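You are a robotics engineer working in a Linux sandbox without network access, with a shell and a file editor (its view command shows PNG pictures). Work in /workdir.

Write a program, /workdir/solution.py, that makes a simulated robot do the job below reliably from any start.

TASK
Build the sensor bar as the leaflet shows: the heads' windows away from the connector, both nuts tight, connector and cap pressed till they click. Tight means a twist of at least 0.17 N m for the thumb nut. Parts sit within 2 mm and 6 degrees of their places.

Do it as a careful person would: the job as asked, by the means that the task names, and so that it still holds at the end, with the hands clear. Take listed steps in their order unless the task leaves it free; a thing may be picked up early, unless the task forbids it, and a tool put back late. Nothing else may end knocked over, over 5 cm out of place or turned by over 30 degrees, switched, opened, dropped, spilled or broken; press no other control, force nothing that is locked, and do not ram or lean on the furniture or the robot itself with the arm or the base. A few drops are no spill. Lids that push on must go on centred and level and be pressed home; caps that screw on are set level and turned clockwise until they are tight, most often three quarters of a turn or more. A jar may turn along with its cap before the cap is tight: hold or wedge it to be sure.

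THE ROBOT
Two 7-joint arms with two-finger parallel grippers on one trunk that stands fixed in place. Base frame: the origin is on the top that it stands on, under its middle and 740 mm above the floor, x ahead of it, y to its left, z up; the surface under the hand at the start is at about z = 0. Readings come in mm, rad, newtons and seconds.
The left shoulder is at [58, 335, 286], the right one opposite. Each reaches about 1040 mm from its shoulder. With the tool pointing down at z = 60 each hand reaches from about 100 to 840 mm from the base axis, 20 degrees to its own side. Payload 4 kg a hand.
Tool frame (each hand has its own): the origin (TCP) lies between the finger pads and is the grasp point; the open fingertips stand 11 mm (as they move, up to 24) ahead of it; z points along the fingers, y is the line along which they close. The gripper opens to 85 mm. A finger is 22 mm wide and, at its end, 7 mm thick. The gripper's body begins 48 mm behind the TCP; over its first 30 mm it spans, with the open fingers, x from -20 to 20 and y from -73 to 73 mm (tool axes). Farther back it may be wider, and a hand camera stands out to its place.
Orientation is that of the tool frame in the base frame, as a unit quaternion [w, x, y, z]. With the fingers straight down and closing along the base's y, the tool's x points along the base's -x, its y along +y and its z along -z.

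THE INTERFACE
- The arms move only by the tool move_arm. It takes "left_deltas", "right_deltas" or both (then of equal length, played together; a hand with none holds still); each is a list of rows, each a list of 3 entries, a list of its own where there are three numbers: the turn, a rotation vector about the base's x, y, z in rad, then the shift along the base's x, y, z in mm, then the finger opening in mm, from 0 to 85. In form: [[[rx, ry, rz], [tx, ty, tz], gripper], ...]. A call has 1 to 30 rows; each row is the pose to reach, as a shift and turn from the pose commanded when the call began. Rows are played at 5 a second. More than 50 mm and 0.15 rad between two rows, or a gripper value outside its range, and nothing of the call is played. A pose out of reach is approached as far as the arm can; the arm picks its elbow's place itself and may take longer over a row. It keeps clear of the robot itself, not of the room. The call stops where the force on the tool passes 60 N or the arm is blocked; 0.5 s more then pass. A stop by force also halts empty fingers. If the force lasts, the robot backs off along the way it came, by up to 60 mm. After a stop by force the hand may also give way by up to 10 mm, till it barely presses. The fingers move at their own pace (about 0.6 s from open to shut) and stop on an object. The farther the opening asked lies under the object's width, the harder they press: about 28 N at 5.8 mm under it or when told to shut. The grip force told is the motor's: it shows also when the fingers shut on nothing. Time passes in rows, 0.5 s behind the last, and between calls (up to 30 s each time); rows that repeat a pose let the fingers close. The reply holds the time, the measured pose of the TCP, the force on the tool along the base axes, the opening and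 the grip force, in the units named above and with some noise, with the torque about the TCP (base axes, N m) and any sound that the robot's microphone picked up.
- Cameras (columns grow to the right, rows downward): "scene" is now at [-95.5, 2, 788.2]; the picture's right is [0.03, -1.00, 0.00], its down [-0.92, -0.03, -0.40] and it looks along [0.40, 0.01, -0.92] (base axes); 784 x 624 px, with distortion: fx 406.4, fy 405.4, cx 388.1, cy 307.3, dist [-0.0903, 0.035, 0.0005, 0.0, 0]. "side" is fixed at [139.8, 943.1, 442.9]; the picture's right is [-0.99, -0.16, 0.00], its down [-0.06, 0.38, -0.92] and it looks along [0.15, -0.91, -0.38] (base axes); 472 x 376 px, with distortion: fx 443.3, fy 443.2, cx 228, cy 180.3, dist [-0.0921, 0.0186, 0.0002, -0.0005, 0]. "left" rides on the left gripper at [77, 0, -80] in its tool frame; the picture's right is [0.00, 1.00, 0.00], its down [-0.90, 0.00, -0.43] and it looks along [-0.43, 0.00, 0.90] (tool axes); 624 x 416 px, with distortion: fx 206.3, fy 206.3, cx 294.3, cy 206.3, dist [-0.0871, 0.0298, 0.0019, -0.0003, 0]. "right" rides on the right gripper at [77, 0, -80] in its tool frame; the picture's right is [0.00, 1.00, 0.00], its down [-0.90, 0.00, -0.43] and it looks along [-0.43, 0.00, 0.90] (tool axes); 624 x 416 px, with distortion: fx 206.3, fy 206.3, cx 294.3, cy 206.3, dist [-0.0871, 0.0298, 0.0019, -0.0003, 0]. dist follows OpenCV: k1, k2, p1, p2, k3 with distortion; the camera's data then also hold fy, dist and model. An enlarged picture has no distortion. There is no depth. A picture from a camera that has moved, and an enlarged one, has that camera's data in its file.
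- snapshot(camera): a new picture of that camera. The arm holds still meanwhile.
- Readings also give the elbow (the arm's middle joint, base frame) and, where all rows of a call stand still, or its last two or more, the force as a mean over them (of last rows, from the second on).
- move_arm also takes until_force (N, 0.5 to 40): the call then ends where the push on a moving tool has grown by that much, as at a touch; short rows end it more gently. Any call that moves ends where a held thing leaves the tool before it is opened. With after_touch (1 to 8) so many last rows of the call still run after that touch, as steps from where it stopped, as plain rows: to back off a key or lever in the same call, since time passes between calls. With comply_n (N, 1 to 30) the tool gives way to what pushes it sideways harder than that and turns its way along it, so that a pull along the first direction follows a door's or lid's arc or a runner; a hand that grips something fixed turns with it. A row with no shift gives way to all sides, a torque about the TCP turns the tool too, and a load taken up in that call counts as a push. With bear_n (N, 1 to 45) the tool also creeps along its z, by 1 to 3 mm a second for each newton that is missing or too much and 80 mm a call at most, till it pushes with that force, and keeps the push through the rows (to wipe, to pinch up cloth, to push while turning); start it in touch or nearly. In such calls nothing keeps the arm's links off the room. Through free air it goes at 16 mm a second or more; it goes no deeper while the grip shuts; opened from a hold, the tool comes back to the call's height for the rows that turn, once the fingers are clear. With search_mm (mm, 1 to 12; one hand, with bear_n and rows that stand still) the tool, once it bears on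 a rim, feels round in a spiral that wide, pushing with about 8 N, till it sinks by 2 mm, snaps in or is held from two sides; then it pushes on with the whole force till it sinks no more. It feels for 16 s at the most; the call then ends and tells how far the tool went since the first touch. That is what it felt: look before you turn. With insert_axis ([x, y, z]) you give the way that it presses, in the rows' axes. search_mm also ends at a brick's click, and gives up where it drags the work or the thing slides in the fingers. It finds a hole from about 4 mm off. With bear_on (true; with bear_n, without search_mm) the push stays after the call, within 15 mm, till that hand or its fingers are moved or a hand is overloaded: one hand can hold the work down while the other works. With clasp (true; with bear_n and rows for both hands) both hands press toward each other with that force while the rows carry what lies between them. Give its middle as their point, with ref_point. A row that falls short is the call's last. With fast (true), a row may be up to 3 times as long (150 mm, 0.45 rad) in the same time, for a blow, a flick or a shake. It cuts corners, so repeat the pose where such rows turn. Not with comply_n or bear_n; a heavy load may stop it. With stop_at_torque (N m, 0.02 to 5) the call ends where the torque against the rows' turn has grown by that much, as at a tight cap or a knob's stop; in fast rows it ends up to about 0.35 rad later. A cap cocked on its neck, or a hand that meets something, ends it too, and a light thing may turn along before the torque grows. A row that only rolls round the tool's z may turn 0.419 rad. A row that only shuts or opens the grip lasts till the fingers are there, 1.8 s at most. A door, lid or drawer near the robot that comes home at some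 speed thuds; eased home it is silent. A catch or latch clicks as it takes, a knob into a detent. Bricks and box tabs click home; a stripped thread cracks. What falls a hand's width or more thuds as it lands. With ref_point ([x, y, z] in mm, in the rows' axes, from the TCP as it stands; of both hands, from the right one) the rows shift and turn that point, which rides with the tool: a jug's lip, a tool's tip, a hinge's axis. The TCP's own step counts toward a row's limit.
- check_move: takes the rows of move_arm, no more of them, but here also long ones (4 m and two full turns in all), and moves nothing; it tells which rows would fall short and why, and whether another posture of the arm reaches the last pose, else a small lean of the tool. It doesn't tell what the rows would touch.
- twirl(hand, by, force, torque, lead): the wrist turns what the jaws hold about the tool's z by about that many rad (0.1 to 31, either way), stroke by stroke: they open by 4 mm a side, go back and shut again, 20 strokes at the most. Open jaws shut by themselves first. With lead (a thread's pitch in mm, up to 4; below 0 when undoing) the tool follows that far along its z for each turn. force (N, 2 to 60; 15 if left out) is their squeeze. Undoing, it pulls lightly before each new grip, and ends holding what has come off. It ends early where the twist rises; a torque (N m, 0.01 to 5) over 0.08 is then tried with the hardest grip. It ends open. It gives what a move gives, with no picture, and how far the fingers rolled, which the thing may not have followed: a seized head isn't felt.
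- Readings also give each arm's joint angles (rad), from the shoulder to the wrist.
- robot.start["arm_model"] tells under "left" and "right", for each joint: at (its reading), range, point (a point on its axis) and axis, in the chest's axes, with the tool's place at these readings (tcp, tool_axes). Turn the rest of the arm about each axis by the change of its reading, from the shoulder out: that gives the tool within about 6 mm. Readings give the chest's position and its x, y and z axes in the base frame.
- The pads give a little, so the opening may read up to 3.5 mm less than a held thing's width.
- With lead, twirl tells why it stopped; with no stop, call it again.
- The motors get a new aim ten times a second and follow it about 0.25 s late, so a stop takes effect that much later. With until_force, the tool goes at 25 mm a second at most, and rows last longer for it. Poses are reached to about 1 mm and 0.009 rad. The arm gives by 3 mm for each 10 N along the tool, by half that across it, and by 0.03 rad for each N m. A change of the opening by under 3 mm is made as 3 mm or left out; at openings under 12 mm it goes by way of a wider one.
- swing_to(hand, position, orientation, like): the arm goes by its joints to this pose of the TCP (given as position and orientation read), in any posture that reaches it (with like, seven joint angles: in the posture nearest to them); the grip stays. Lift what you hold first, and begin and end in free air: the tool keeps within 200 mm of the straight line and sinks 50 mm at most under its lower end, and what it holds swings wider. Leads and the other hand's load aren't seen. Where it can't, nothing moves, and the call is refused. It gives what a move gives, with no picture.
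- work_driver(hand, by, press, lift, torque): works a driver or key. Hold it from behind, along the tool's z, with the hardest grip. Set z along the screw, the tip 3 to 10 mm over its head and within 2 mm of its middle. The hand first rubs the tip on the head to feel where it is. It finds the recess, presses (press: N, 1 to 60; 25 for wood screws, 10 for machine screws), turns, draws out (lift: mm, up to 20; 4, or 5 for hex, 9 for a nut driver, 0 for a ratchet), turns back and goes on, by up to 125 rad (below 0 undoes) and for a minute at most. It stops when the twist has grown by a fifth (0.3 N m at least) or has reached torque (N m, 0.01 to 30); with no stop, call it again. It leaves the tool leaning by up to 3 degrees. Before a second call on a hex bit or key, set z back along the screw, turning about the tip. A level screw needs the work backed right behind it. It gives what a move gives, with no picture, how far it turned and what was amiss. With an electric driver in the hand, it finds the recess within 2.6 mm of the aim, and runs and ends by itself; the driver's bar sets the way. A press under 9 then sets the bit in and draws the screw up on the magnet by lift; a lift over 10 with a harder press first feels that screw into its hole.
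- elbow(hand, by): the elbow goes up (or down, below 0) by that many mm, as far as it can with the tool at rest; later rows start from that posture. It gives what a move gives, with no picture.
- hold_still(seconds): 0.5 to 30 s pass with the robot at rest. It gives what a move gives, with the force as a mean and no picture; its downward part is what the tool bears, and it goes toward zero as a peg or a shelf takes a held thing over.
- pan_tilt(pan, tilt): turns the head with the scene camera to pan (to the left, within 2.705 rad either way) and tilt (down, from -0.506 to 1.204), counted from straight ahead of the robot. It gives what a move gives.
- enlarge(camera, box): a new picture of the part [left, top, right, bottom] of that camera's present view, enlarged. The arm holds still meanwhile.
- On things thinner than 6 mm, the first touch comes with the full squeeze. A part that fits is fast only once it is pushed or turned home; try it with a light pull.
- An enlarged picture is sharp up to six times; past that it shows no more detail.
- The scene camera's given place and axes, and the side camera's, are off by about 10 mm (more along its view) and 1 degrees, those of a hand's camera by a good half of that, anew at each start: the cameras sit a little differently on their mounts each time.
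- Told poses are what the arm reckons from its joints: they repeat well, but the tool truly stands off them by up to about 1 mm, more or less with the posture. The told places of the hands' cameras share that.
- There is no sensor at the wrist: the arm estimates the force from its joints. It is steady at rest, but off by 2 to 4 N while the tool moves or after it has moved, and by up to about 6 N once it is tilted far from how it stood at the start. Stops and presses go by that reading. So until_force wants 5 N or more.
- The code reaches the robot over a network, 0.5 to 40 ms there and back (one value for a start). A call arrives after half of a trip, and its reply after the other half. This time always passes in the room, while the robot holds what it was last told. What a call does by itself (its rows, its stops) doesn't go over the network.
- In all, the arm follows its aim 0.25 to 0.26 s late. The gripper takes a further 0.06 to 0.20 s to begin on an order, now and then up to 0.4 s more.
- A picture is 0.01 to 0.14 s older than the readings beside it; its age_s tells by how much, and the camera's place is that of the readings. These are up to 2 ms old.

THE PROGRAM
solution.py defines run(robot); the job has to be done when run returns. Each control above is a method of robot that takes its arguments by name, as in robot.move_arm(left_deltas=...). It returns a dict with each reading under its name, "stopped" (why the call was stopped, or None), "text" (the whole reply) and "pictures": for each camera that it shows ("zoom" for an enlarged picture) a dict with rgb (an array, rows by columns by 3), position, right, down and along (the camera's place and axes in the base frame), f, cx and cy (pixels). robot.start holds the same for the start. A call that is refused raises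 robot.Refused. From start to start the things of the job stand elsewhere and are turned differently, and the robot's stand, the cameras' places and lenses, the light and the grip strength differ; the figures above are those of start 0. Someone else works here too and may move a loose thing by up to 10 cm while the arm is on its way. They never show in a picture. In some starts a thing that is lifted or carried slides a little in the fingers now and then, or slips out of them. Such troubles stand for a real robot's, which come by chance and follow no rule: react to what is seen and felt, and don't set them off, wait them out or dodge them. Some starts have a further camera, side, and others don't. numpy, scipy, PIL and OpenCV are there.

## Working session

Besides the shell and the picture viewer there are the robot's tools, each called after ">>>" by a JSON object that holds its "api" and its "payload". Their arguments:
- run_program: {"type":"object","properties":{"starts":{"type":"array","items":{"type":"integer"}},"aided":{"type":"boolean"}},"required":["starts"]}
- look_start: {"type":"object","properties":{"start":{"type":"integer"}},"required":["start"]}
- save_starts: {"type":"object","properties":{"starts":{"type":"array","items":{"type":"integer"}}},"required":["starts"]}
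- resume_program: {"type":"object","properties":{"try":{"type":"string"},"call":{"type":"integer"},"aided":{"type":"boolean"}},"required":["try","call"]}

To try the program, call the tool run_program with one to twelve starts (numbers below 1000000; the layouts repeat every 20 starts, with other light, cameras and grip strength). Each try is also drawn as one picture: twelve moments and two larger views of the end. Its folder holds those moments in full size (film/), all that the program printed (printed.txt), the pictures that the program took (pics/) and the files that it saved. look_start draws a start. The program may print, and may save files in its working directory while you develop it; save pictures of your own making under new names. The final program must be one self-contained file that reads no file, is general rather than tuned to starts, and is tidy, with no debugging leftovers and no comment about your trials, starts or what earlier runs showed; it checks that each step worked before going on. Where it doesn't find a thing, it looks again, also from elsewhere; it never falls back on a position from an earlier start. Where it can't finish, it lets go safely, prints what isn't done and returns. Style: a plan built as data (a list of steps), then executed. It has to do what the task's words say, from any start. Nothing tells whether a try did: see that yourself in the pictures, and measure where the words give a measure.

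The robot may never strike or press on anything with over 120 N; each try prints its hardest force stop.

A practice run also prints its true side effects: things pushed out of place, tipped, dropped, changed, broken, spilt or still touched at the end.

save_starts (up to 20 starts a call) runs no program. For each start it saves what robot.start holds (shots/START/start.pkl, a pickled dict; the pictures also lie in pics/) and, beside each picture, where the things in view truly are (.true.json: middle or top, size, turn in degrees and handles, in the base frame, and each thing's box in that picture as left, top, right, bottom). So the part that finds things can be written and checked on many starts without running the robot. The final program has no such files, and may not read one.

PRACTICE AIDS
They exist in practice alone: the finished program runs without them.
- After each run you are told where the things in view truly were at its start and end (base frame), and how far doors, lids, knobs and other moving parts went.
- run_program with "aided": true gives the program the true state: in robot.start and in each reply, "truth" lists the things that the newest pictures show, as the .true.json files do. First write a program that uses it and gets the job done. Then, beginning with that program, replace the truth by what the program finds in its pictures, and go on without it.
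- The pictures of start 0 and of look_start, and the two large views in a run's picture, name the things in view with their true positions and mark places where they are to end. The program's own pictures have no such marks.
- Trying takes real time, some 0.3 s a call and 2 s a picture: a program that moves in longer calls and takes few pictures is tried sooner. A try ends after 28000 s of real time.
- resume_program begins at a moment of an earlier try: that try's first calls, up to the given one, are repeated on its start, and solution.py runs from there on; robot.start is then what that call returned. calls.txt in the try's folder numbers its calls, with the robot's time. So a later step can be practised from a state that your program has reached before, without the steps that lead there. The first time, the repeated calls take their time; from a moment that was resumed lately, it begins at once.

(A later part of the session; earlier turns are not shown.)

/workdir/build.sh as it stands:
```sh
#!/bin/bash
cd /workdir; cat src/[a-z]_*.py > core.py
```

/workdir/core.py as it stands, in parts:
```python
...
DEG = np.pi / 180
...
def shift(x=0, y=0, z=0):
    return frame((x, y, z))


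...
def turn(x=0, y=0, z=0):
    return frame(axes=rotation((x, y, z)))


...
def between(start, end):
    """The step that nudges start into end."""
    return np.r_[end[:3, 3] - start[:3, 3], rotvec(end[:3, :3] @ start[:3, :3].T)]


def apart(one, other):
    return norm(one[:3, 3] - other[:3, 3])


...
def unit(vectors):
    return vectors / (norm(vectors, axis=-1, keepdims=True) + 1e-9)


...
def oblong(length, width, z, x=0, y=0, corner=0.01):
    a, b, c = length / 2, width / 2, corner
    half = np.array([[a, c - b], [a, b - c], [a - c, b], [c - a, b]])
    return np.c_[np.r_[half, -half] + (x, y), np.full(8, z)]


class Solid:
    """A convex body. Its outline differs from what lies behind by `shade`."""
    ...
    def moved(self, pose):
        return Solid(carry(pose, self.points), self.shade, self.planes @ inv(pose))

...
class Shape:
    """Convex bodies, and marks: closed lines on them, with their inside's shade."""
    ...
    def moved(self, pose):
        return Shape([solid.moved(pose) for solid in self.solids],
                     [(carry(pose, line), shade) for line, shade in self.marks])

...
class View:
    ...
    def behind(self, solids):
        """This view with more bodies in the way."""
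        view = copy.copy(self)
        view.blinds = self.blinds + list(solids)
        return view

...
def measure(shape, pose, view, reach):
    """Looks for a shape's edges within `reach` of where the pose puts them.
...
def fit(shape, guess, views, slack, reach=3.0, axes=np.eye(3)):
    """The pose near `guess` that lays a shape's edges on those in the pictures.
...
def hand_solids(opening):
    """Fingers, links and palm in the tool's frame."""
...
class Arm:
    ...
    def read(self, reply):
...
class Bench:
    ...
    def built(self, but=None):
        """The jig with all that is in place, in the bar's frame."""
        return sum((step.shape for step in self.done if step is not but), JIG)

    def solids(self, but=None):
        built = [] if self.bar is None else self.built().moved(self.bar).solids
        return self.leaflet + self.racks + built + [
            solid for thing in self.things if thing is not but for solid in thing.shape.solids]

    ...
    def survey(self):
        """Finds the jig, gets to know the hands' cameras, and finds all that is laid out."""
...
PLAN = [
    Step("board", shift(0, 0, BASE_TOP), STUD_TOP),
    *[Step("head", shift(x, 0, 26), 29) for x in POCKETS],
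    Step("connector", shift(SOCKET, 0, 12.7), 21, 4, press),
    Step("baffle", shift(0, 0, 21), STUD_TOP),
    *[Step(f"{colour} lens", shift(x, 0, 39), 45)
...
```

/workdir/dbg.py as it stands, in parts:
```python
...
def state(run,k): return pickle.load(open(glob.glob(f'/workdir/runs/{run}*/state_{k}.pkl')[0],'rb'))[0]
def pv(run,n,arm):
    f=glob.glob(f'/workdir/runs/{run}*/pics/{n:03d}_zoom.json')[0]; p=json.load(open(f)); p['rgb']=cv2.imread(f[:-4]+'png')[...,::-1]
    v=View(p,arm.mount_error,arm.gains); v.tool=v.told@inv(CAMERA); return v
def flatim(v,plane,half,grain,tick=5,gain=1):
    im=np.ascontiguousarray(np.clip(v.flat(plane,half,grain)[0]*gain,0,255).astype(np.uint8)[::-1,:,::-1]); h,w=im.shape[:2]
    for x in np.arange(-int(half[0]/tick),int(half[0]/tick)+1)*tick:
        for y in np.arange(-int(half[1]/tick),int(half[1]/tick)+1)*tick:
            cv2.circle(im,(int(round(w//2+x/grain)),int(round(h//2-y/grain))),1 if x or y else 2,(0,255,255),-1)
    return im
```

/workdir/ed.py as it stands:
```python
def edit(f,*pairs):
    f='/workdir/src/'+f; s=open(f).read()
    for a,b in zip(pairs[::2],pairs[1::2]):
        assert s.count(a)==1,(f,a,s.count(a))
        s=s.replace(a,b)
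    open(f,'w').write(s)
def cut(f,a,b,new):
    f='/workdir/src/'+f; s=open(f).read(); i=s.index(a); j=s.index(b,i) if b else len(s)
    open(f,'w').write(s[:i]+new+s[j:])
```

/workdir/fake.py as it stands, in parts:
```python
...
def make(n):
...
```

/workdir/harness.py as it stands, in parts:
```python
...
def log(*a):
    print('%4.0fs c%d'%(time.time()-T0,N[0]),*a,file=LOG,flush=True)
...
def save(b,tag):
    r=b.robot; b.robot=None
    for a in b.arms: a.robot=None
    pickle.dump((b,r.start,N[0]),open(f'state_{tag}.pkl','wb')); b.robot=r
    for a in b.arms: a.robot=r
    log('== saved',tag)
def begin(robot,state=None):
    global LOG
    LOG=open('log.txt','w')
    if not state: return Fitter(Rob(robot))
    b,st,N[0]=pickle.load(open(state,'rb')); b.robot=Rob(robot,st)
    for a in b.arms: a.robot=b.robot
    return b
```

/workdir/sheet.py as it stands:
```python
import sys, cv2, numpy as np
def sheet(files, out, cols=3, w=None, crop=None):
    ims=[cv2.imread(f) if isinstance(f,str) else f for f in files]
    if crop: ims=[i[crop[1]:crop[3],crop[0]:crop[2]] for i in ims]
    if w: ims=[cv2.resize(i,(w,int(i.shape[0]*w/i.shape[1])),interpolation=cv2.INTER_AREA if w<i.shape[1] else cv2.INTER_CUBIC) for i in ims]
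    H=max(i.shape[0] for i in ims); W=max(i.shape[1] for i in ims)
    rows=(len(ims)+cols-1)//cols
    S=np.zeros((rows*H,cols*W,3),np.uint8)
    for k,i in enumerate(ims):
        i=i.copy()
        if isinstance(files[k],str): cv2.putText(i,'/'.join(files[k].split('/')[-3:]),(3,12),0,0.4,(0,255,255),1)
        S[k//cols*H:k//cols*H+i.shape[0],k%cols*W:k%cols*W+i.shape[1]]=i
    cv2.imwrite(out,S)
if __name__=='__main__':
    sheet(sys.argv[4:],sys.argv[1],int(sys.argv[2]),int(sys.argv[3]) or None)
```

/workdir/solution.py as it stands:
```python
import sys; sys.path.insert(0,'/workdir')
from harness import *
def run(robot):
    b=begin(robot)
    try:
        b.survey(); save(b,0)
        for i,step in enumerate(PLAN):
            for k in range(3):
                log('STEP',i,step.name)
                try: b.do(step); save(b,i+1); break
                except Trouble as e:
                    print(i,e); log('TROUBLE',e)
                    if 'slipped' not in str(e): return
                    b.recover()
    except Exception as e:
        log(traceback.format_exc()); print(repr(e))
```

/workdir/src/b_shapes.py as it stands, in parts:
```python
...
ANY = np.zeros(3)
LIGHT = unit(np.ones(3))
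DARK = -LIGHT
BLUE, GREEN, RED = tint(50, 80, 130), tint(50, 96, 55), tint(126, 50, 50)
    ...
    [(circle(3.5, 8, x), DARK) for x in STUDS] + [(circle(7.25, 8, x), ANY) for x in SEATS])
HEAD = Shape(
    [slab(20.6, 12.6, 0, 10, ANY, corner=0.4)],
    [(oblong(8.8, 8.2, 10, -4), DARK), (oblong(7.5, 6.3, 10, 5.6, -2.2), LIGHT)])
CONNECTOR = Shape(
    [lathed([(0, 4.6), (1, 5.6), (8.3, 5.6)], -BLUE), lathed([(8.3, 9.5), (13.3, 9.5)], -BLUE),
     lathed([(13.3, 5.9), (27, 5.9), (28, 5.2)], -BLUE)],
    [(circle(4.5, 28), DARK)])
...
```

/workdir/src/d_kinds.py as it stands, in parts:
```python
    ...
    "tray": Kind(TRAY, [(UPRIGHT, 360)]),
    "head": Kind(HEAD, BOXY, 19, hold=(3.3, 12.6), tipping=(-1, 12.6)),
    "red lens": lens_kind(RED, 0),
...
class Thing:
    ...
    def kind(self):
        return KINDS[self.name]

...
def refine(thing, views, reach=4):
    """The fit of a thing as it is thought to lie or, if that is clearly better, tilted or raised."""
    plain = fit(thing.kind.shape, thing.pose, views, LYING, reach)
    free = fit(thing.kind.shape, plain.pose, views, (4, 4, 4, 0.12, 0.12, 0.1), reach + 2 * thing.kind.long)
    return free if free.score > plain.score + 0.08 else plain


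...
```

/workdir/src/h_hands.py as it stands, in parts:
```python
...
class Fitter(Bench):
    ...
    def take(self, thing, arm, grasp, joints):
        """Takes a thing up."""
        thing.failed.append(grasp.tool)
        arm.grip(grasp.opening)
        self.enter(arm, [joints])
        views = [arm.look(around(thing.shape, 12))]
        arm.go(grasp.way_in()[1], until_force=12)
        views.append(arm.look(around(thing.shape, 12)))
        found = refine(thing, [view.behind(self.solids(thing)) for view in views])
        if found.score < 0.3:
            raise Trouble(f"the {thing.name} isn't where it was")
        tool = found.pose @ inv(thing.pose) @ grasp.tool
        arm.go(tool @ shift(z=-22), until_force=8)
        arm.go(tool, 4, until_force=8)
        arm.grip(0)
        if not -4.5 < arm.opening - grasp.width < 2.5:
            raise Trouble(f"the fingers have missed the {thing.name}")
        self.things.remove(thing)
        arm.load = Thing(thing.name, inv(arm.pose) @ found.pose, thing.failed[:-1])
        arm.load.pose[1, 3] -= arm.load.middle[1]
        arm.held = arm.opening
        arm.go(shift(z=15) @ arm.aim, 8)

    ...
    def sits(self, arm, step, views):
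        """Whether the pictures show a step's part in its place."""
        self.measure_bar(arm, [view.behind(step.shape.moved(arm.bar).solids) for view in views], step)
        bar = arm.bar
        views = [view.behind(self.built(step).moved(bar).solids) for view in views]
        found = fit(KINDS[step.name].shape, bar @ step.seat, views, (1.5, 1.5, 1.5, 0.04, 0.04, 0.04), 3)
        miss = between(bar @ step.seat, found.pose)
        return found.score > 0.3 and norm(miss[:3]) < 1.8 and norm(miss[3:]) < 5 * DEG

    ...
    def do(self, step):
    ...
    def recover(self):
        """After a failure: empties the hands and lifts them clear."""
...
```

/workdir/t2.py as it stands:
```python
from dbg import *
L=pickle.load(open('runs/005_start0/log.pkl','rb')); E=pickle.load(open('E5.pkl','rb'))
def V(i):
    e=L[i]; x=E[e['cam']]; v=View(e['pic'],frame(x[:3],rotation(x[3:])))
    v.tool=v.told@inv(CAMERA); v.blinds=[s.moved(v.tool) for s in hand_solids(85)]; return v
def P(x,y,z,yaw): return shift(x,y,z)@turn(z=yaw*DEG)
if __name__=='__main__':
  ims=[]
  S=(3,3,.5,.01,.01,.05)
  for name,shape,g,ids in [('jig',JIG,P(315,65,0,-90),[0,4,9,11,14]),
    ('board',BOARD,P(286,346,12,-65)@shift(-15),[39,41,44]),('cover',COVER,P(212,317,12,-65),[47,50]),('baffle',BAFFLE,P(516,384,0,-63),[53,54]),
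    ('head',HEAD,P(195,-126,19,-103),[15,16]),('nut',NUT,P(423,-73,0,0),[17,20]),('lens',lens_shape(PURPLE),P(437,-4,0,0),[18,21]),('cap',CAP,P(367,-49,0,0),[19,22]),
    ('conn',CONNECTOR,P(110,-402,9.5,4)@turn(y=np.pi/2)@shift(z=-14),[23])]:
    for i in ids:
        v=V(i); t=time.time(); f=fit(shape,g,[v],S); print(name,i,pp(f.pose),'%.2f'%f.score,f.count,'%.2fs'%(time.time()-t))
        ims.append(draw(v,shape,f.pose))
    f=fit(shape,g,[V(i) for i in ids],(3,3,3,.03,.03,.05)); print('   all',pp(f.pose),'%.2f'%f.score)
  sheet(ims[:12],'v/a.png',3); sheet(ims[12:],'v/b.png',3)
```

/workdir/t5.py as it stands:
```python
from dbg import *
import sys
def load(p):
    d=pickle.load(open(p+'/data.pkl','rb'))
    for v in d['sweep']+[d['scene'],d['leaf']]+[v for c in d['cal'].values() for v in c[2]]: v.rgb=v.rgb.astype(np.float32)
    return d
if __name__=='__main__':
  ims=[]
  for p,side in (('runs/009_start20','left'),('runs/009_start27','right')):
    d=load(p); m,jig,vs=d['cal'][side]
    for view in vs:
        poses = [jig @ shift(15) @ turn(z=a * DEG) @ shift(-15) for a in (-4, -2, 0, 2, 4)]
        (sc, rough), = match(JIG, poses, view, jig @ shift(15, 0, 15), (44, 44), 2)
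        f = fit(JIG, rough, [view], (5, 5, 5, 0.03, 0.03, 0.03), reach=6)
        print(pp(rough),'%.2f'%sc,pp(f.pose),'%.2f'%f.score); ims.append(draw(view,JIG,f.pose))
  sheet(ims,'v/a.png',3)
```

```bash
cd /workdir && ls runs && ls runs/015*/ && tail -40 runs/015*/log.txt && ls runs/015*/pics | tail -12 && cat t3.py data.py
```

```text
001_start0
003_start0
004_start0
005_start0
006_start0
007_start4
008_start0
008_start7
009_start20
009_start27
010_start40
010_start41
010_start42
010_start43
010_start44
010_start45
010_start46
010_start47
010_start48
010_start49
011_start50
011_start51
011_start52
011_start53
011_start54
011_start55
011_start56
011_start57
011_start58
011_start59
012_start0
013_start0
014_start0
014_start1
015_start1
calls.txt
film
film.png
fit_001_refine.jpg
fit_002_refine.jpg
fit_003_refine.jpg
fit_004_refine.jpg
fit_005_measure_load.jpg
fit_006_measure_bar.jpg
fit_007_measure_load.jpg
fit_008_measure_bar.jpg
fit_009_measure_bar.jpg
fit_010_sits.jpg
fit_011_refine.jpg
fit_012_refine.jpg
fit_013_refine.jpg
fit_014_refine.jpg
fit_015_measure_load.jpg
fit_016_measure_load.jpg
fit_017_measure_bar.jpg
fit_018_measure_bar.jpg
fit_019_sits.jpg
log.txt
pics
printed.txt
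solution.py
state_0.pkl
state_1.pkl
 139s c90       swing_to left  [ 151.5 -200.4  126.2] F [0.6 2.  0.4] op 36.5 t 249.0  
 140s c91 update tray True [ 230.31 -252.39    0.  ] yaw -98.5 tilt 0.0
 141s c91 update head True [ 181.51 -170.17   19.  ] yaw -99.9 tilt 0.0
 142s c91 update head True [ 174.29 -220.28   19.  ] yaw -98.0 tilt 0.0
 144s c92 update head True [ 175.02 -220.21   19.  ] yaw -99.0 tilt 0.0
 144s c92    fit 11 refine score 0.84 sight 0.92 [ 0.01  0.01 -0.42] [ 0.01 -0.06  0.08]
 144s c92    fit 12 refine score 0.90 sight 0.75 [ 0.45 -1.09 -2.29] [-0.8   2.4  -0.33]
 145s c93       move_arm left  [ 151.7 -200.2  126.2] F [0.7 1.9 0.4] op 22.3 t 254.2  
 146s c94       swing_to left  [ 143.4 -155.1   68.5] F [-1.1  2.5  0.9] op 22.3 t 257.4  
 149s c95       swing_to left  [ 162.3 -174.    83.5] F [0.7 0.9 1.2] op 22.3 t 268.7  
 150s c96       swing_to left  [ 174.8 -220.4  151.7] F [-0.2  2.5  0.9] op 22.3 t 271.7  
 152s c98       move_arm left {'until_force': 12} [ 175.1 -219.7   82.2] F [0.6 1.  0.9] op 22.3 t 275.2  
 153s c99    fit 13 refine score 0.61 sight 0.93 [-0.8   0.43  0.67] [-0.02 -0.02 -1.36]
 153s c99    fit 14 refine score 0.69 sight 1.00 [-0.19  0.77  0.98] [ 2.66  1.42 -0.03]
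 153s c100       move_arm left {'until_force': 8} [ 174.3 -219.    70.1] F [-0.9  1.   1.4] op 22.3 t 276.9  
 154s c101       move_arm left {'until_force': 8} [ 174.4 -219.8   48.3] F [0.2 1.3 0.7] op 22.3 t 278.8  
 154s c102       move_arm left  [ 174.4 -219.8   48.3] F [0.2 1.4 0.7] op 13.3 t 279.9  
 155s c103       move_arm left  [ 174.3 -219.5   63.3] F [0.2 2.3 1.3] op 13.3 t 281.1  
 155s c103 take head left [ 175.02 -220.21   46.77] yaw 81.0 tilt 180.0 w 12.6 op 22.6 cost -6.8
 155s c104       move_arm left  [ 174.1 -219.6   74.5] F [ 0.3 -0.9  1.9] op 13.3 t 282.1  
 156s c105       swing_to left  [ 247.1 -145.9   75. ] F [-0.2  0.8  1. ] op 13.3 t 283.4  
 157s c106       swing_to left  [295.8 -60.8 104.8] F [0.6 1.2 1.5] op 13.3 t 284.7  
 157s c107       swing_to left  [318.7  28.5 105.2] F [0.3 0.4 0.8] op 13.3 t 286.0  
 158s c108       swing_to left  [316.4 116.1  74.8] F [-0.8  1.3  1.9] op 13.3 t 287.3  
 159s c109    fit 15 measure_load score 0.70 sight 0.57 [ 0.04 -1.12 -0.75] [ 0.6  -0.13  0.01]
 159s c109 measure_load [  1.24   0.02 -29.04] yaw -0.4 tilt 0.2
 159s c110       move_arm left {'until_force': 8} [315.4 117.   70.4] F [-0.9  1.1  1.3] op 13.3 t 288.3  
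 160s c112    fit 16 measure_load score 0.68 sight 0.57 [-0.04  0.51  0.48] [ 0.31 -0.08  0.36]
 160s c112 measure_load [  0.73  -0.02 -28.56] yaw -0.0 tilt 0.5
 160s c112    fit 17 measure_bar score 0.72 sight 0.23 [-0.36  0.01  0.01] [-0.22 -0.07  0.12]
 161s c113       move_arm left  [315.  116.9  69.6] F [0.  1.5 1.8] op 13.3 t 289.7  
 162s c114       move_arm left {'until_force': 8} [315.8 116.6  61. ] F [-0.2  1.9  1.2] op 13.3 t 290.9  
 163s c115       move_arm left {'until_force': 8} [315.7 116.3  54.7] F [-1.2  2.9  0.9] op 12.8 t 292.5 stopped in row 5 (left hand): the force on the tool changed by as much as was asked; the commanded pose now lies on the row's line, as far along as the tool got stopped in row 5 (left hand): the force on the tool changed by as much as was asked; the commanded pose now lies on the row's line, as far along as the tool got
 163s c115 put_in head over goal [-0.06 -0.83 -0.04]
 164s c116       move_arm left  [315.7 116.3  54.7] F [-1.2  2.9  0.4] op 23.2 t 293.6  
 164s c117       move_arm left  [315.6 116.8  84.4] F [0.8 1.4 2.2] op 23.2 t 295.2  
 164s c118       move_arm left  [315.6 116.2 144.5] F [-0.4  1.5  1.7] op 23.2 t 296.3  
 166s c120    fit 18 measure_bar score 0.79 sight 0.40 [0.13 0.05 0.31] [ 0.3   0.   -0.02]
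 166s c120    fit 19 sits score 0.82 sight 0.90 [-0.25  1.4   1.89] [ 2.73  1.02 -0.7 ]
 166s c120 TROUBLE the head doesn't sit in its place
123_zoom.json
123_zoom.png
134_zoom.json
134_zoom.png
136_zoom.json
136_zoom.png
137_zoom.json
137_zoom.png
144_zoom.json
144_zoom.png
145_zoom.json
145_zoom.png
from t2 import *
from geo import Cam,grid
def tune(make,p0,sets,slack,rng=1.5,sig=.2,rounds=2):
    p=dict(p0)
    def cost(p):
        sh=make(**p); tot=[]
        for g,vs in sets:
            f=fit(sh,g,vs,slack,reach=1.5)
            for v in vs:
                _,_,o,c,_=measure(sh,f.pose,v,.6); tot.append(np.mean(c*np.exp(-(o/sig)**2)))
        return np.mean(tot)
    for r in range(rounds):
        for k in p:
            xs=p[k]+np.linspace(-rng,rng,11)/(1+2*r); cs=[cost({**p,k:x}) for x in xs]; p[k]=round(float(xs[np.argmax(cs)]),2)
        print(p,max(cs))
    return p
if __name__=='__main__':
    def plate(l,w,h,c,pl,pw): return Shape([slab(l,w,0,h,ANY,x=15,corner=c),slab(222,44,15,19,None,x=15,corner=3)],[(circle(1.95, 18, 15 + x, y), DARK) for x in (-128, 128) for y in (-28, 28)]+[(oblong(pl,pw,h,15),DARK)])
    tune(plate,dict(l=276,w=78,h=15,c=3,pl=225,pw=47),[(P(315.4,66.3,0,-90),[V(i)]) for i in (0,1,2,4,8,11,14)],(3,3,1,.02,.02,.05))
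from t5 import *
RUNS={s:glob.glob(f'/workdir/runs/01[01]_start{s+40}')[0] for s in range(20)}
def truths(s):
    T={}
    for f in glob.glob(f'/workdir/shots/{s%20}/pics/*.true.json'):
        for t in json.load(open(f))['things']: T[(t['name'],tuple(t['centre']))]=t
    return list(T.values())
def bgr(v): return np.ascontiguousarray(np.clip(v.rgb[...,::-1],0,255)).astype(np.uint8)
def balanced(s):
    d=load(RUNS[s])
    for side in ('left','right'):
        g=MAT/np.median([np.median(v.rgb.reshape(-1,3),0) for v in d['cal'][side][2]],0)
        for v in d['sweep']:
            if v.side==side: v.rgb=np.float32(v.rgb*g)
    vs=[v for v in d['sweep'] if v.cell[0]>300]
    l=d['leaflet']; f=fit(LEAFLET,shift(*l[:2,3])@turn(z=heading(l)),vs,(20,20,1,.005,.005,.1),reach=40); d['leaflet']=f.pose; d['lscore']=f.score
    for v in d['sweep']: v.blinds+=LEAFLET.moved(f.pose).solids
    return d
NAMES={'board':'circuit board','cover':'cover plate','baffle':'light baffle','head':'sensor head','connector':'round connector','nut':'thumb nut','cap':'connector cap'}
def true_of(s,k):
    T=truths(s)
    if k=='tray':
        hs=[t for t in T if t['name']=='sensor head']; c=np.mean([t['centre'] for t in hs],0); return [carry(shift(*c)@turn(z=hs[0]['yaw']*DEG),(0,60,-14))]
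    return [np.array(t['centre'],float) for t in T if t['name']==NAMES.get(k,k)]
```

View /workdir/start0/pics/000_scene.png

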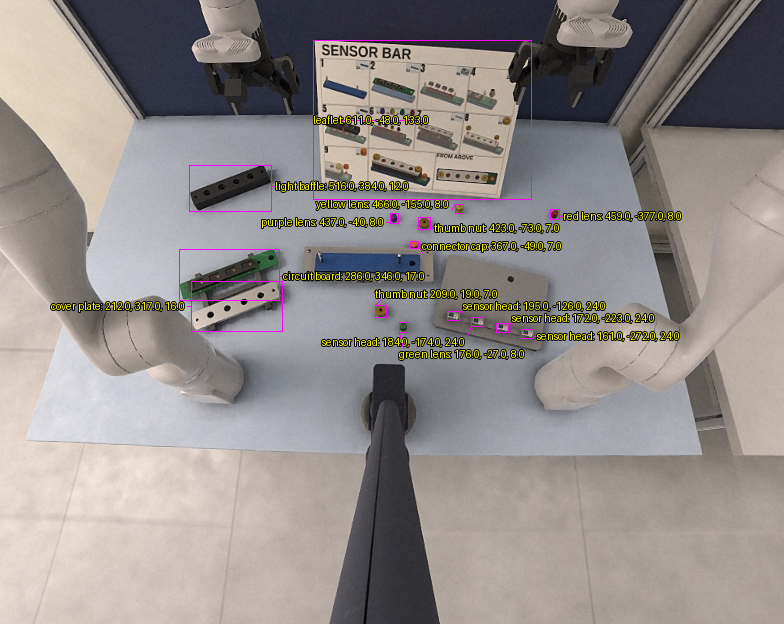

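```bash
cd /workdir && R=runs/015_start1 && python3 sheet.py v/a.jpg 2 800 $R/fit_012_refine.jpg $R/fit_015_measure_load.jpg $R/pics/144_zoom.png $R/pics/136_zoom.png && ls $R/pics | tail -30 | grep png
```

```text
097_zoom.png
098_zoom.png
101_zoom.png
102_zoom.png
110_zoom.png
111_zoom.png
113_zoom.png
114_zoom.png
121_zoom.png
123_zoom.png
134_zoom.png
136_zoom.png
137_zoom.png
144_zoom.png
145_zoom.png
```

View /workdir/v/a.jpg

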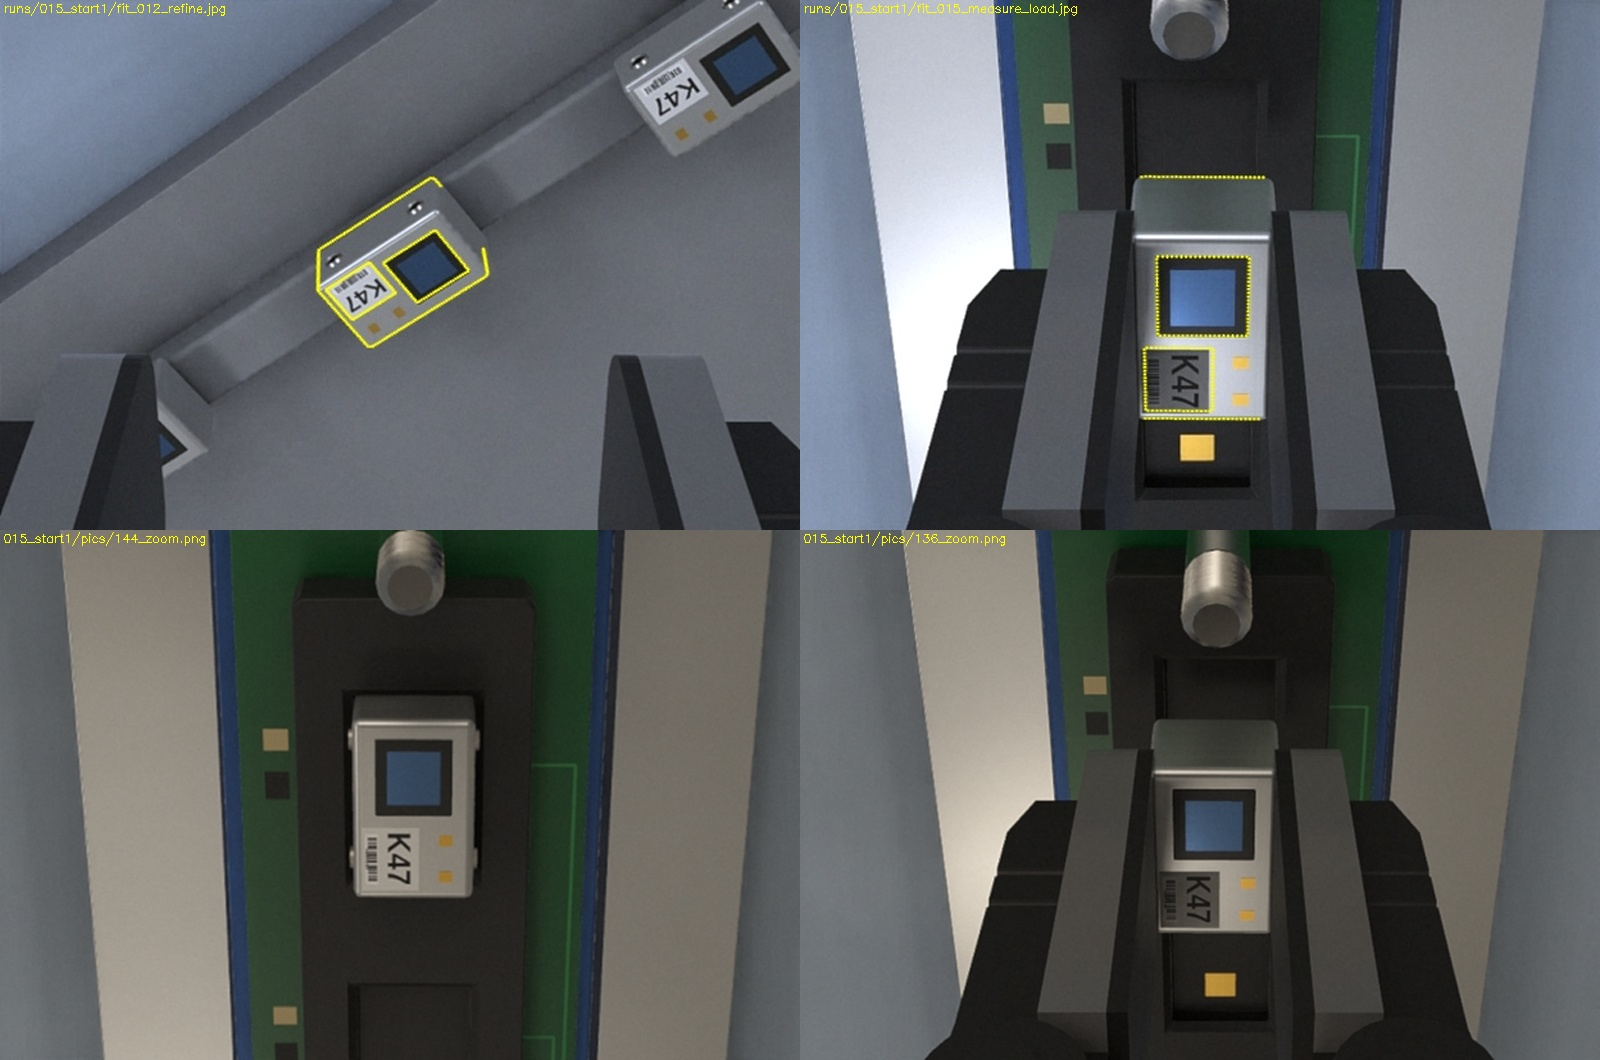

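```bash
cd /workdir && export OMP_NUM_THREADS=1 OPENBLAS_NUM_THREADS=1 && cat > tune.py <<'E'
from dbg import *
def tune(make,p0,sets,slack,rng=1.0,sig=.15,rounds=3,fixed=()):
    p=dict(p0)
    def cost(p):
        sh=make(**p); tot=[]
        for g,vs in sets:
            f=fit(sh,g,vs,slack,reach=1.2)
            for v in vs:
                _,_,o,c,_=measure(sh,f.pose,v,.5); tot.append(np.mean(c*np.exp(-(o/sig)**2)))
        return np.mean(tot)
    for r in range(rounds):
        for k in p:
            if k in fixed: continue
            xs=p[k]+np.linspace(-rng,rng,9)/(1+2*r); cs=[cost({**p,k:x}) for x in xs]; p[k]=round(float(xs[np.argmax(cs)]),2)
        print(p,max(cs),flush=True)
    return p
E
cat > t17.py <<'E'
from tune import *
b=state('015',1); arm=b.arms[0]
V=lambda n,op=None: (lambda v: v if op is None else v.behind([s.moved(v.tool) for s in hand_solids(op)]))(pv('015',n,arm))
seat=arm.bar@shift(-50,0,26)
tray=shift(174.6,-220,19)@turn(z=-99.5*DEG)
v=V(144,23)
ims=[flatim(v,seat@shift(z=10),(16,10),.04,tick=2), flatim(V(114,36),tray@shift(z=10),(16,10),.04,tick=2),flatim(V(123,22),tray@shift(z=10),(16,10),.04,tick=2),flatim(V(121,22),tray@shift(z=10),(16,10),.04,tick=2)]
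cv2.imwrite('v/a.jpg',np.vstack([np.hstack(ims[:2]),np.hstack(ims[2:])]))
E
python3 t17.py
```

```text
(no output)
```

View /workdir/v/a.jpg

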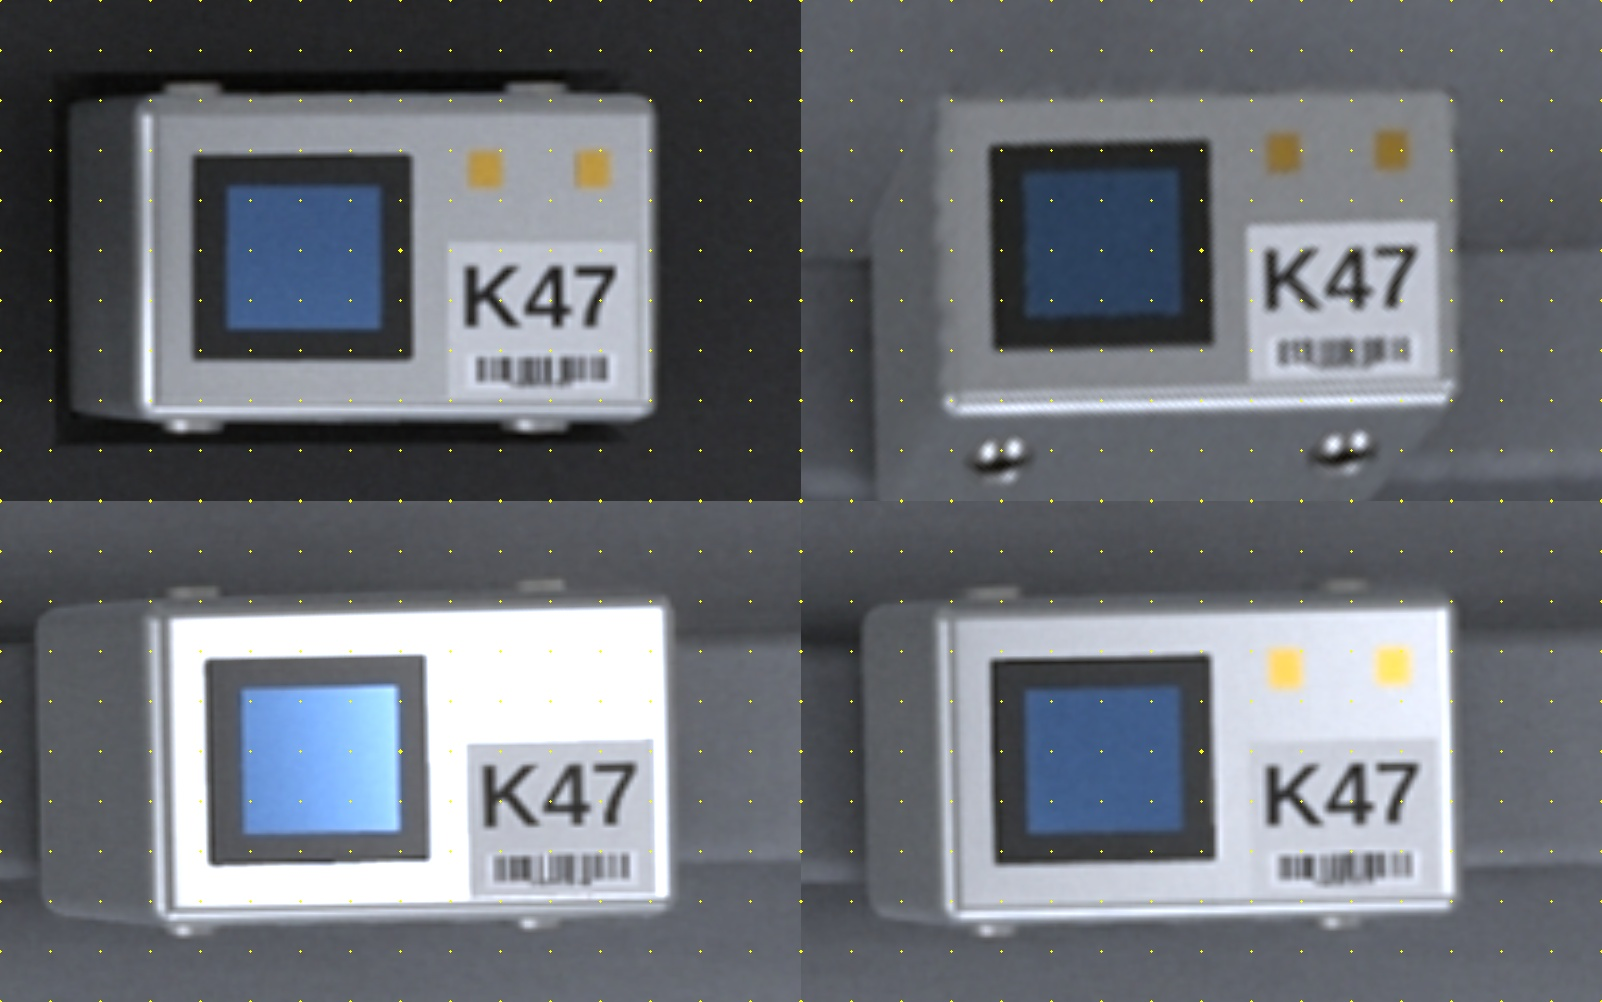

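```bash
cd /workdir && export OMP_NUM_THREADS=1 OPENBLAS_NUM_THREADS=1 && cat >> t17.py <<'E'
def make(l,w,h,c,fl,fw,fx,gl,gw):
    body=Solid(np.r_[oblong(l,w,c,corner=c),oblong(l,w,h-c,corner=c),oblong(l-2*c,w-2*c,0),oblong(l-2*c,w-2*c,h)],ANY)
    return Shape([body],[(oblong(fl,fw,h,fx),DARK),(oblong(gl,gw,h,fx),unit(BLUE/2+LIGHT)),(oblong(7.5,6.3,h,5.6,-2.2),ANY)])
bl=b.built().moved(arm.bar).solids
load=DOWN@shift(0.9,0,-28.6)
h1,h2=V(134,13.3),V(136,13.3)
sets=[(seat,[V(144,23).behind(bl)]),(tray,[V(114,36)]),(tray,[V(121,22),V(123,22)]),(h1.tool@load,[h1]),(h2.tool@load,[h2])]
p=tune(make,dict(l=21,w=13,h=10,c=.5,fl=8.8,fw=8.2,fx=-4,gl=6.2,gw=5.8),sets,(2,2,.3,.005,.005,.05),rng=.4,rounds=2)
sh=make(**p)
for g,vs in sets:
    f0=fit(sh,g,vs,(2,2,.3,.005,.005,.05),2)
    f=fit(sh,f0.pose,vs,(2,2,2,.04,.04,.05),2); d=between(g,f.pose); print('%.2f %.2f'%(f0.score,f.score),between(g,f0.pose)[:3],d[:3],d[3:]/DEG)
E
python3 t17.py
```

```text
{'l': 20.9, 'w': 13.1, 'h': 10.1, 'c': 0.6, 'fl': 8.8, 'fw': 8.2, 'fx': -3.9, 'gl': 6.2, 'gw': 5.8} 0.6768841083214406
{'l': 20.9, 'w': 13.03, 'h': 10.13, 'c': 0.63, 'fl': 8.8, 'fw': 8.23, 'fx': -3.93, 'gl': 6.2, 'gw': 5.77} 0.6842361584394733
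0.87 0.87 [-0.26  0.05 -0.05] [-0.25  0.25  0.19] [ 0.73 -0.02  0.26]
0.90 0.89 [0.26 0.03 0.01] [0.25 0.05 0.09] [-0.19 -0.21  1.06]
0.72 0.80 [-0.47 -0.12  0.54] [-0.43  0.96  2.39] [ 0.4   1.09 -0.48]
0.97 0.98 [-0.1   0.43  0.59] [-0.34  0.72  0.94] [-0.21  1.23 -1.74]
0.94 0.98 [-0.04  0.44  0.6 ] [-0.39  0.61  0.81] [-0.34  1.49 -1.84]
```

```bash
cd /workdir && python3 - <<'E'
from ed import *
cut('b_shapes.py','HEAD = Shape(','CONNECTOR = Shape(','''HEAD = Shape(
    [Solid(np.concatenate([oblong(19.7, 11.8, z) for z in (0, 10)]
                          + [oblong(20.9, 13, z, corner=0.6) for z in (0.6, 9.4)]), ANY)],
    [(oblong(8.8, 8.2, 10.1, -3.95), DARK), (oblong(6.2, 5.8, 10.1, -3.95), unit(BLUE / 2 + LIGHT)),
     (oblong(7.5, 6.3, 10.1, 5.6, -2.2), ANY)])
''')
edit('d_kinds.py','hold=(3.3, 12.6), tipping=(-1, 12.6)','hold=(3.3, 13), tipping=(-1, 13)')
edit('h_hands.py','''        found = refine(thing, [view.behind(self.solids(thing)) for view in views])
        if found.score < 0.3:''','''        found = refine(thing, [view.behind(self.solids(thing)) for view in views[1 - thing.kind.long:]])
        if found.score < 0.3:''',
'''        return found.score > 0.3 and norm(miss[:3]) < 1.8 and norm(miss[3:]) < 5 * DEG''',
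'''        return found.score > 0.3 and max(norm(miss[:2]), abs(miss[2])) < 1.8 and norm(miss[3:]) < 5 * DEG''')
E
./build.sh
python3 - <<'E'
s=open('/workdir/harness.py').read()
s=s.replace("""    for a in b.arms: a.robot=b.robot
    return b""","""    for a in b.arms: a.robot=b.robot
    b.done=[min((p for p in PLAN if p.name==d.name),key=lambda p:apart(p.seat,d.seat)) for d in b.done]
    return b""")
open('/workdir/harness.py','w').write(s)
E
cat > drv.py <<'E'
import sys
state=sys.argv[1] if len(sys.argv)>1 and sys.argv[1]!='-' else None
last=int(sys.argv[2]) if len(sys.argv)>2 else 99
open('/workdir/solution.py','w').write(f'''import sys; sys.path.insert(0,'/workdir')
from harness import *
def run(robot):
    b=begin(robot,{state!r})
    try:
        if b.bar is None: b.survey(); save(b,0)
        for i,step in enumerate(PLAN):
            if step in b.done or i>{last}: continue
            for k in range(3):
                log('STEP',i,step.name)
                try: b.do(step); save(b,i+1); break
                except Trouble as e:
                    print(i,e); log('TROUBLE',e)
                    if 'slipped' not in str(e): return
                    b.recover()
    except Exception as e:
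        log(traceback.format_exc()); print(repr(e))
''')
if state:
    import pickle; from dbg import *; print('call',pickle.load(open(state,'rb'))[2])
E
python3 drv.py /workdir/runs/015_start1/state_1.pkl; grep -n "saved" runs/015_start1/log.txt; sed -n 85,92p runs/015_start1/calls.txt | cut -c1-150
```

```text
45:  99s c53 == saved 0
91: 137s c89 == saved 1
85 240.0 s move_arm
86 241.6 s move_arm
87 242.7 s move_arm
88 242.7 s enlarge
89 242.8 s enlarge
90 249.0 s swing_to
91 249.1 s enlarge
92 251.5 s enlargeTraceback (most recent call last):
  File "/workdir/drv.py", line 23, in <module>
    import pickle; from dbg import *; print('call',pickle.load(open(state,'rb'))[2])
                                                               ~~~~^^^^^^^^^^^^
TypeError: expected str, bytes or os.PathLike object, not function
```

```bash
cd /workdir && sed -i "s/import pickle; from dbg import \*; print/import pickle,core; print/" drv.py && python3 drv.py /workdir/runs/015_start1/state_1.pkl
```

```text
call 89
```

>>> {"api": "resume_program", "payload": {"try": "015_start1", "call": 89}}

```text
start 1: the program ran to its end; ended at 433 s after 110 calls; force stops 0; side effects: none; picture: runs/016_start1/film.png
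truly, at the start (base frame, mm): circuit board middle [317.0, 358.0, 17.0], turned -110.0 degrees; light baffle middle [507.0, 415.0, 12.0], turned -166.0 degrees; cover plate middle [243.0, 389.0, 16.0], turned -110.0 degrees; sensor head middle [180.0, -170.0, 24.0], turned -98.0 degrees; red lens middle [397.0, -53.0, 8.0], turned -117.0 degrees; sensor head middle [173.0, -219.0, 24.0], turned -98.0 degrees; green lens middle [169.0, -77.0, 8.0], turned 89.0 degrees; sensor head middle [165.0, -269.0, 24.0], turned -98.0 degrees; yellow lens middle [469.0, -350.0, 8.0], turned -18.0 degrees; sensor head middle [158.0, -318.0, 24.0], turned -98.0 degrees; purple lens middle [328.0, -436.0, 8.0], turned -130.0 degrees; thumb nut middle [213.0, 92.0, 7.0], turned -139.0 degrees; thumb nut middle [435.0, 57.0, 7.0], turned 10.0 degrees; round connector middle [415.0, -1.0, 10.0], turned -125.0 degrees; connector cap middle [447.0, -240.0, 7.0], turned -8.0 degrees; leaflet middle [598.0, -63.0, 133.0], turned -98.0 degrees
truly, at the end (base frame, mm): circuit board middle [315.0, 50.0, 24.0], turned -90.0 degrees; light baffle middle [507.0, 415.0, 12.0], turned -166.0 degrees; cover plate middle [243.0, 389.0, 16.0], turned -110.0 degrees; sensor head middle [315.0, 78.0, 31.0], turned -89.0 degrees; red lens middle [397.0, -53.0, 8.0], turned -117.0 degrees; sensor head middle [315.0, 114.0, 31.0], turned -90.0 degrees; green lens middle [169.0, -77.0, 8.0], turned 89.0 degrees; sensor head middle [509.0, 300.0, 5.0], turned 89.0 degrees; yellow lens middle [469.0, -350.0, 8.0], turned -18.0 degrees; sensor head middle [158.0, -318.0, 24.0], turned -98.0 degrees; purple lens middle [328.0, -436.0, 8.0], turned -130.0 degrees; thumb nut middle [213.0, 92.0,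 7.0], turned -139.0 degrees; thumb nut middle [435.0, 57.0, 7.0], turned 10.0 degrees; round connector middle [415.0, -1.0, 10.0], turned -125.0 degrees; connector cap middle [447.0, -240.0, 7.0], turned -8.0 degrees; plate rest middle [281.0, 376.0, 6.0], turned -110.0 degrees
3 no hand can get at the head
```

```bash
cd /workdir && grep -v "^ *[0-9]*s c[0-9]*       " runs/016_start1/log.txt | cut -c1-170 | tail -75
```

```text
 144s c143 put_in head over goal [-0.05 -0.74  0.91]
 148s c148    fit 17 measure_bar score 0.75 sight 0.40 [-0.14 -0.81  0.17] [ 0.33  0.22 -0.05]
 148s c148    fit 18 sits score 0.77 sight 0.88 [-0.47 -0.27 -0.13] [-0.01  1.67 -0.32]
 148s c148 == saved 3
 148s c148 STEP 3 head
 151s c150 update tray True [ 230.12 -252.28    0.  ] yaw -98.3 tilt 0.0
 152s c150 update head True [ 166.03 -269.14   29.  ] yaw 82.7 tilt 180.0
 154s c151 update head True [ 166.68 -269.56   29.  ] yaw 81.9 tilt 180.0
 154s c151    fit 19 refine score 0.79 sight 0.65 [ 0.    0.   -0.01] [-0.01 -0.04 -0.  ]
 154s c151    fit 20 refine score 0.00 sight 0.00 [0. 0. 0.] [0. 0. 0.]
 161s c157    fit 21 refine score 0.69 sight 0.85 [ 0.88  1.62 -0.59] [0.   0.02 0.47]
 161s c157    fit 22 refine score 0.84 sight 0.87 [-0.04 -0.7  -0.86] [ 2.95  0.7  -0.64]
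 163s c161 take head left [ 168.78 -254.81   43.04] yaw -98.1 tilt 125.0 w 13.0 op 23.0 cost -2.8
 182s c169    fit 23 measure_load score 0.98 sight 0.28 [-0.08  4.35 -1.24] [-6.05  0.02 -0.03]
 182s c169 measure_load [  6.06   0.06 -23.87] yaw 0.3 tilt 130.8
 188s c176 update head True [510.54 263.88  10.45] yaw -88.9 tilt 90.0
 190s c177 update head True [509.73 263.67  10.45] yaw -90.2 tilt 90.0
 190s c177    fit 24 refine score 0.89 sight 1.00 [ 0.03 -0.05  0.08] [ 0.16  0.06 -0.23]
 190s c177    fit 25 refine score 0.89 sight 1.00 [ 0.37 -0.37  0.89] [ 0.55  0.6  -0.21]
 196s c182    fit 26 refine score 0.46 sight 1.00 [ 0.13  0.43 -0.38] [-0.18 -0.   -0.09]
 196s c182    fit 27 refine score 0.46 sight 1.00 [-0.04  0.06  0.28] [-0.5  -0.04 -0.25]
 198s c186 take head left [509.8  287.75  26.08] yaw -90.2 tilt 135.0 w 13.0 op 23.0 cost -0.8
 207s c191    fit 28 measure_load score 0.41 sight 0.67 [ 0.04 -1.01  0.41] [ 4.62  0.06 -0.08]
 207s c191    fit 29 measure_load score 0.41 sight 0.67 [ 0.04 -1.01  0.41] [ 4.62  0.06 -0.08]
 207s c191    fit 30 measure_load score 0.44 sight 0.67 [-0.14 -0.02  0.02] [-6.07  0.06  0.08]
 207s c191    fit 31 measure_load score 0.98 sight 0.38 [ 0.03 -2.56 -0.28] [-10.62   0.24  -0.07]
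 207s c191    fit 32 measure_load score 0.34 sight 0.65 [-0.16  0.18 -1.4 ] [-9.13 -0.16  0.14]
 207s c191    fit 33 measure_load score 0.98 sight 0.33 [ 0.08 -0.52 -0.73] [ 0.37  0.21 -0.06]
 207s c191    fit 34 measure_load score 0.78 sight 0.75 [0.78 0.17 0.41] [-6.85 -0.13 -0.11]
 207s c191    fit 35 measure_load score 0.35 sight 0.62 [-0.62  1.32  0.69] [ 4.98 -0.25  0.02]
 208s c191    fit 36 measure_load score 0.73 sight 0.61 [ 0.14 -3.03 -0.95] [-8.09 -0.45 -0.11]
 208s c191    fit 37 measure_load score 0.33 sight 0.63 [-0.22  0.85  0.43] [-2.1   0.08  0.02]
 208s c191    fit 38 measure_load score 0.98 sight 0.33 [ 0.11 -0.42  1.68] [-0.88  0.23 -0.07]
 208s c191    fit 39 measure_load score 0.57 sight 0.76 [-0.3  -0.13 -2.06] [-5.63 -0.18  0.11]
 208s c191    fit 40 measure_load score 0.52 sight 0.78 [-0.37 -3.21  1.88] [-3.63 -0.04  0.12]
 208s c191    fit 41 measure_load score 0.60 sight 0.63 [ 0.33 -0.2  -2.25] [-16.55   0.17  -0.01]
 208s c191    fit 42 measure_load score 0.60 sight 0.82 [ 0.99 -0.35 -2.05] [ 5.84 -0.14  0.02]
 208s c191    fit 43 measure_load score 0.47 sight 0.72 [-0.02  0.04  1.09] [-14.04   0.17   0.09]
 208s c191    fit 44 measure_load score 0.50 sight 0.83 [ 0.05  0.39 -0.93] [-17.55  -0.03  -0.19]
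 208s c191    fit 45 measure_load score 0.50 sight 0.77 [ 0.02 -9.65  1.96] [13.07  0.41 -0.41]
 208s c191    fit 46 measure_load score 0.36 sight 0.60 [2.64 0.17 2.81] [-0.38  0.11  0.04]
 208s c191    fit 47 measure_load score 0.43 sight 0.75 [-0.49 -1.88  2.16] [-3.92  0.04 -0.05]
 208s c191    fit 48 measure_load score 0.73 sight 0.63 [ 0.12  3.76 -0.46] [ 3.35 -0.44  0.07]
 208s c191    fit 49 measure_load score 0.60 sight 0.82 [0.55 0.01 0.47] [-5.57 -0.11  0.01]
 209s c191    fit 50 measure_load score 0.34 sight 0.75 [ 0.   -0.22  2.3 ] [7.94 0.06 0.01]
 209s c191    fit 51 measure_load score 0.38 sight 0.61 [-0.25 -3.35 -1.13] [-4.95  0.22  0.03]
 209s c191    fit 52 measure_load score 0.98 sight 0.35 [ 0.13 -5.88 -1.43] [-11.89   0.23  -0.28]
 209s c191    fit 53 measure_load score 0.33 sight 0.75 [ 0.02 -0.29  1.99] [-2.61  0.05 -0.04]
 209s c191    fit 54 measure_load score 0.29 sight 0.92 [-0.63 -1.3   0.68] [-4.65 -0.08  0.01]
 209s c191    fit 55 measure_load score 0.29 sight 0.59 [-0.12  1.73 -2.34] [-13.89   0.12  -0.08]
 209s c191    fit 56 measure_load score 0.97 sight 0.33 [ 0.16 -1.52 -2.2 ] [-1.94  0.24 -0.08]
 209s c191    fit 57 measure_load score 0.23 sight 0.81 [-0.02 -1.33  1.02] [2.82 0.01 0.02]
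 209s c191    fit 58 measure_load score 0.52 sight 0.82 [ 0.03 -0.96  1.44] [-7.14  0.1  -0.14]
 209s c191    fit 59 measure_load score 0.75 sight 0.66 [ 0.22 -2.42  3.21] [-6.74  0.21  0.26]
 209s c191    fit 60 measure_load score 0.34 sight 0.70 [ 0.03 -1.2   2.19] [-13.93   0.15  -0.19]
 209s c191    fit 61 measure_load score 0.52 sight 0.84 [ 0.33 -1.27  1.08] [-9.68 -0.35  0.22]
 209s c191    fit 62 measure_load score 0.23 sight 0.68 [-0.08  0.91 -0.53] [-9.71  0.05 -0.08]
 210s c191    fit 63 measure_load score 0.73 sight 0.59 [ 0.12 -4.66  1.52] [ 3.14 -0.5   0.07]
 210s c191    fit 64 measure_load score 0.46 sight 0.59 [-0.23 -4.37  1.16] [ 3.76  0.03 -0.01]
 210s c191    fit 65 measure_load score 0.09 sight 0.73 [-0.04  0.41  2.  ] [-1.16  0.11 -0.03]
 210s c191    fit 66 measure_load score 0.35 sight 0.59 [-0.27 -2.58  1.16] [-3.49  0.19 -0.08]
 210s c191    fit 67 measure_load score 0.97 sight 0.50 [-0.08 -6.43 -1.02] [-0.86  0.24 -0.22]
 210s c191    fit 68 measure_load score 0.20 sight 0.80 [-0.05 -1.77  3.33] [12.12 -0.04  0.08]
 210s c191    fit 69 measure_load score 0.03 sight 0.92 [ 0.19 -0.85 -3.09] [-5.37  0.03 -0.02]
 210s c191    fit 70 measure_load score 0.38 sight 0.65 [-0.21  2.65 -1.18] [-0.54  0.19 -0.08]
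 210s c191    fit 71 measure_load score 0.97 sight 0.34 [ 0.2  -1.45  0.22] [-3.22  0.24 -0.06]
 210s c191    fit 72 measure_load score 0.18 sight 0.77 [-0.32 -0.52  2.4 ] [ 9.36 -0.08  0.02]
 210s c191    fit 73 measure_load score 0.21 sight 0.93 [ 0.11 -0.85 -0.87] [ 5.12 -0.03 -0.17]
 210s c191 measure_load [ -8.31  -0.07 -26.13] yaw -179.8 tilt 67.7
 218s c198 update baffle True [506.98 417.31   0.  ] yaw 13.8 tilt 0.0
 219s c198 update head True [505.28 304.91  10.  ] yaw 90.2 tilt 180.0
 221s c199 update head True [514.04 301.11   6.5 ] yaw 89.4 tilt 90.0
 221s c199    fit 74 refine score 0.58 sight 1.00 [-0.15 -1.28 -0.09] [-0.01  0.01  0.13]
 221s c199    fit 75 refine score 0.74 sight 1.00 [-3.34  2.36 -5.46] [ 7.38 15.85 -2.23]
 221s c199 TROUBLE no hand can get at the head
```

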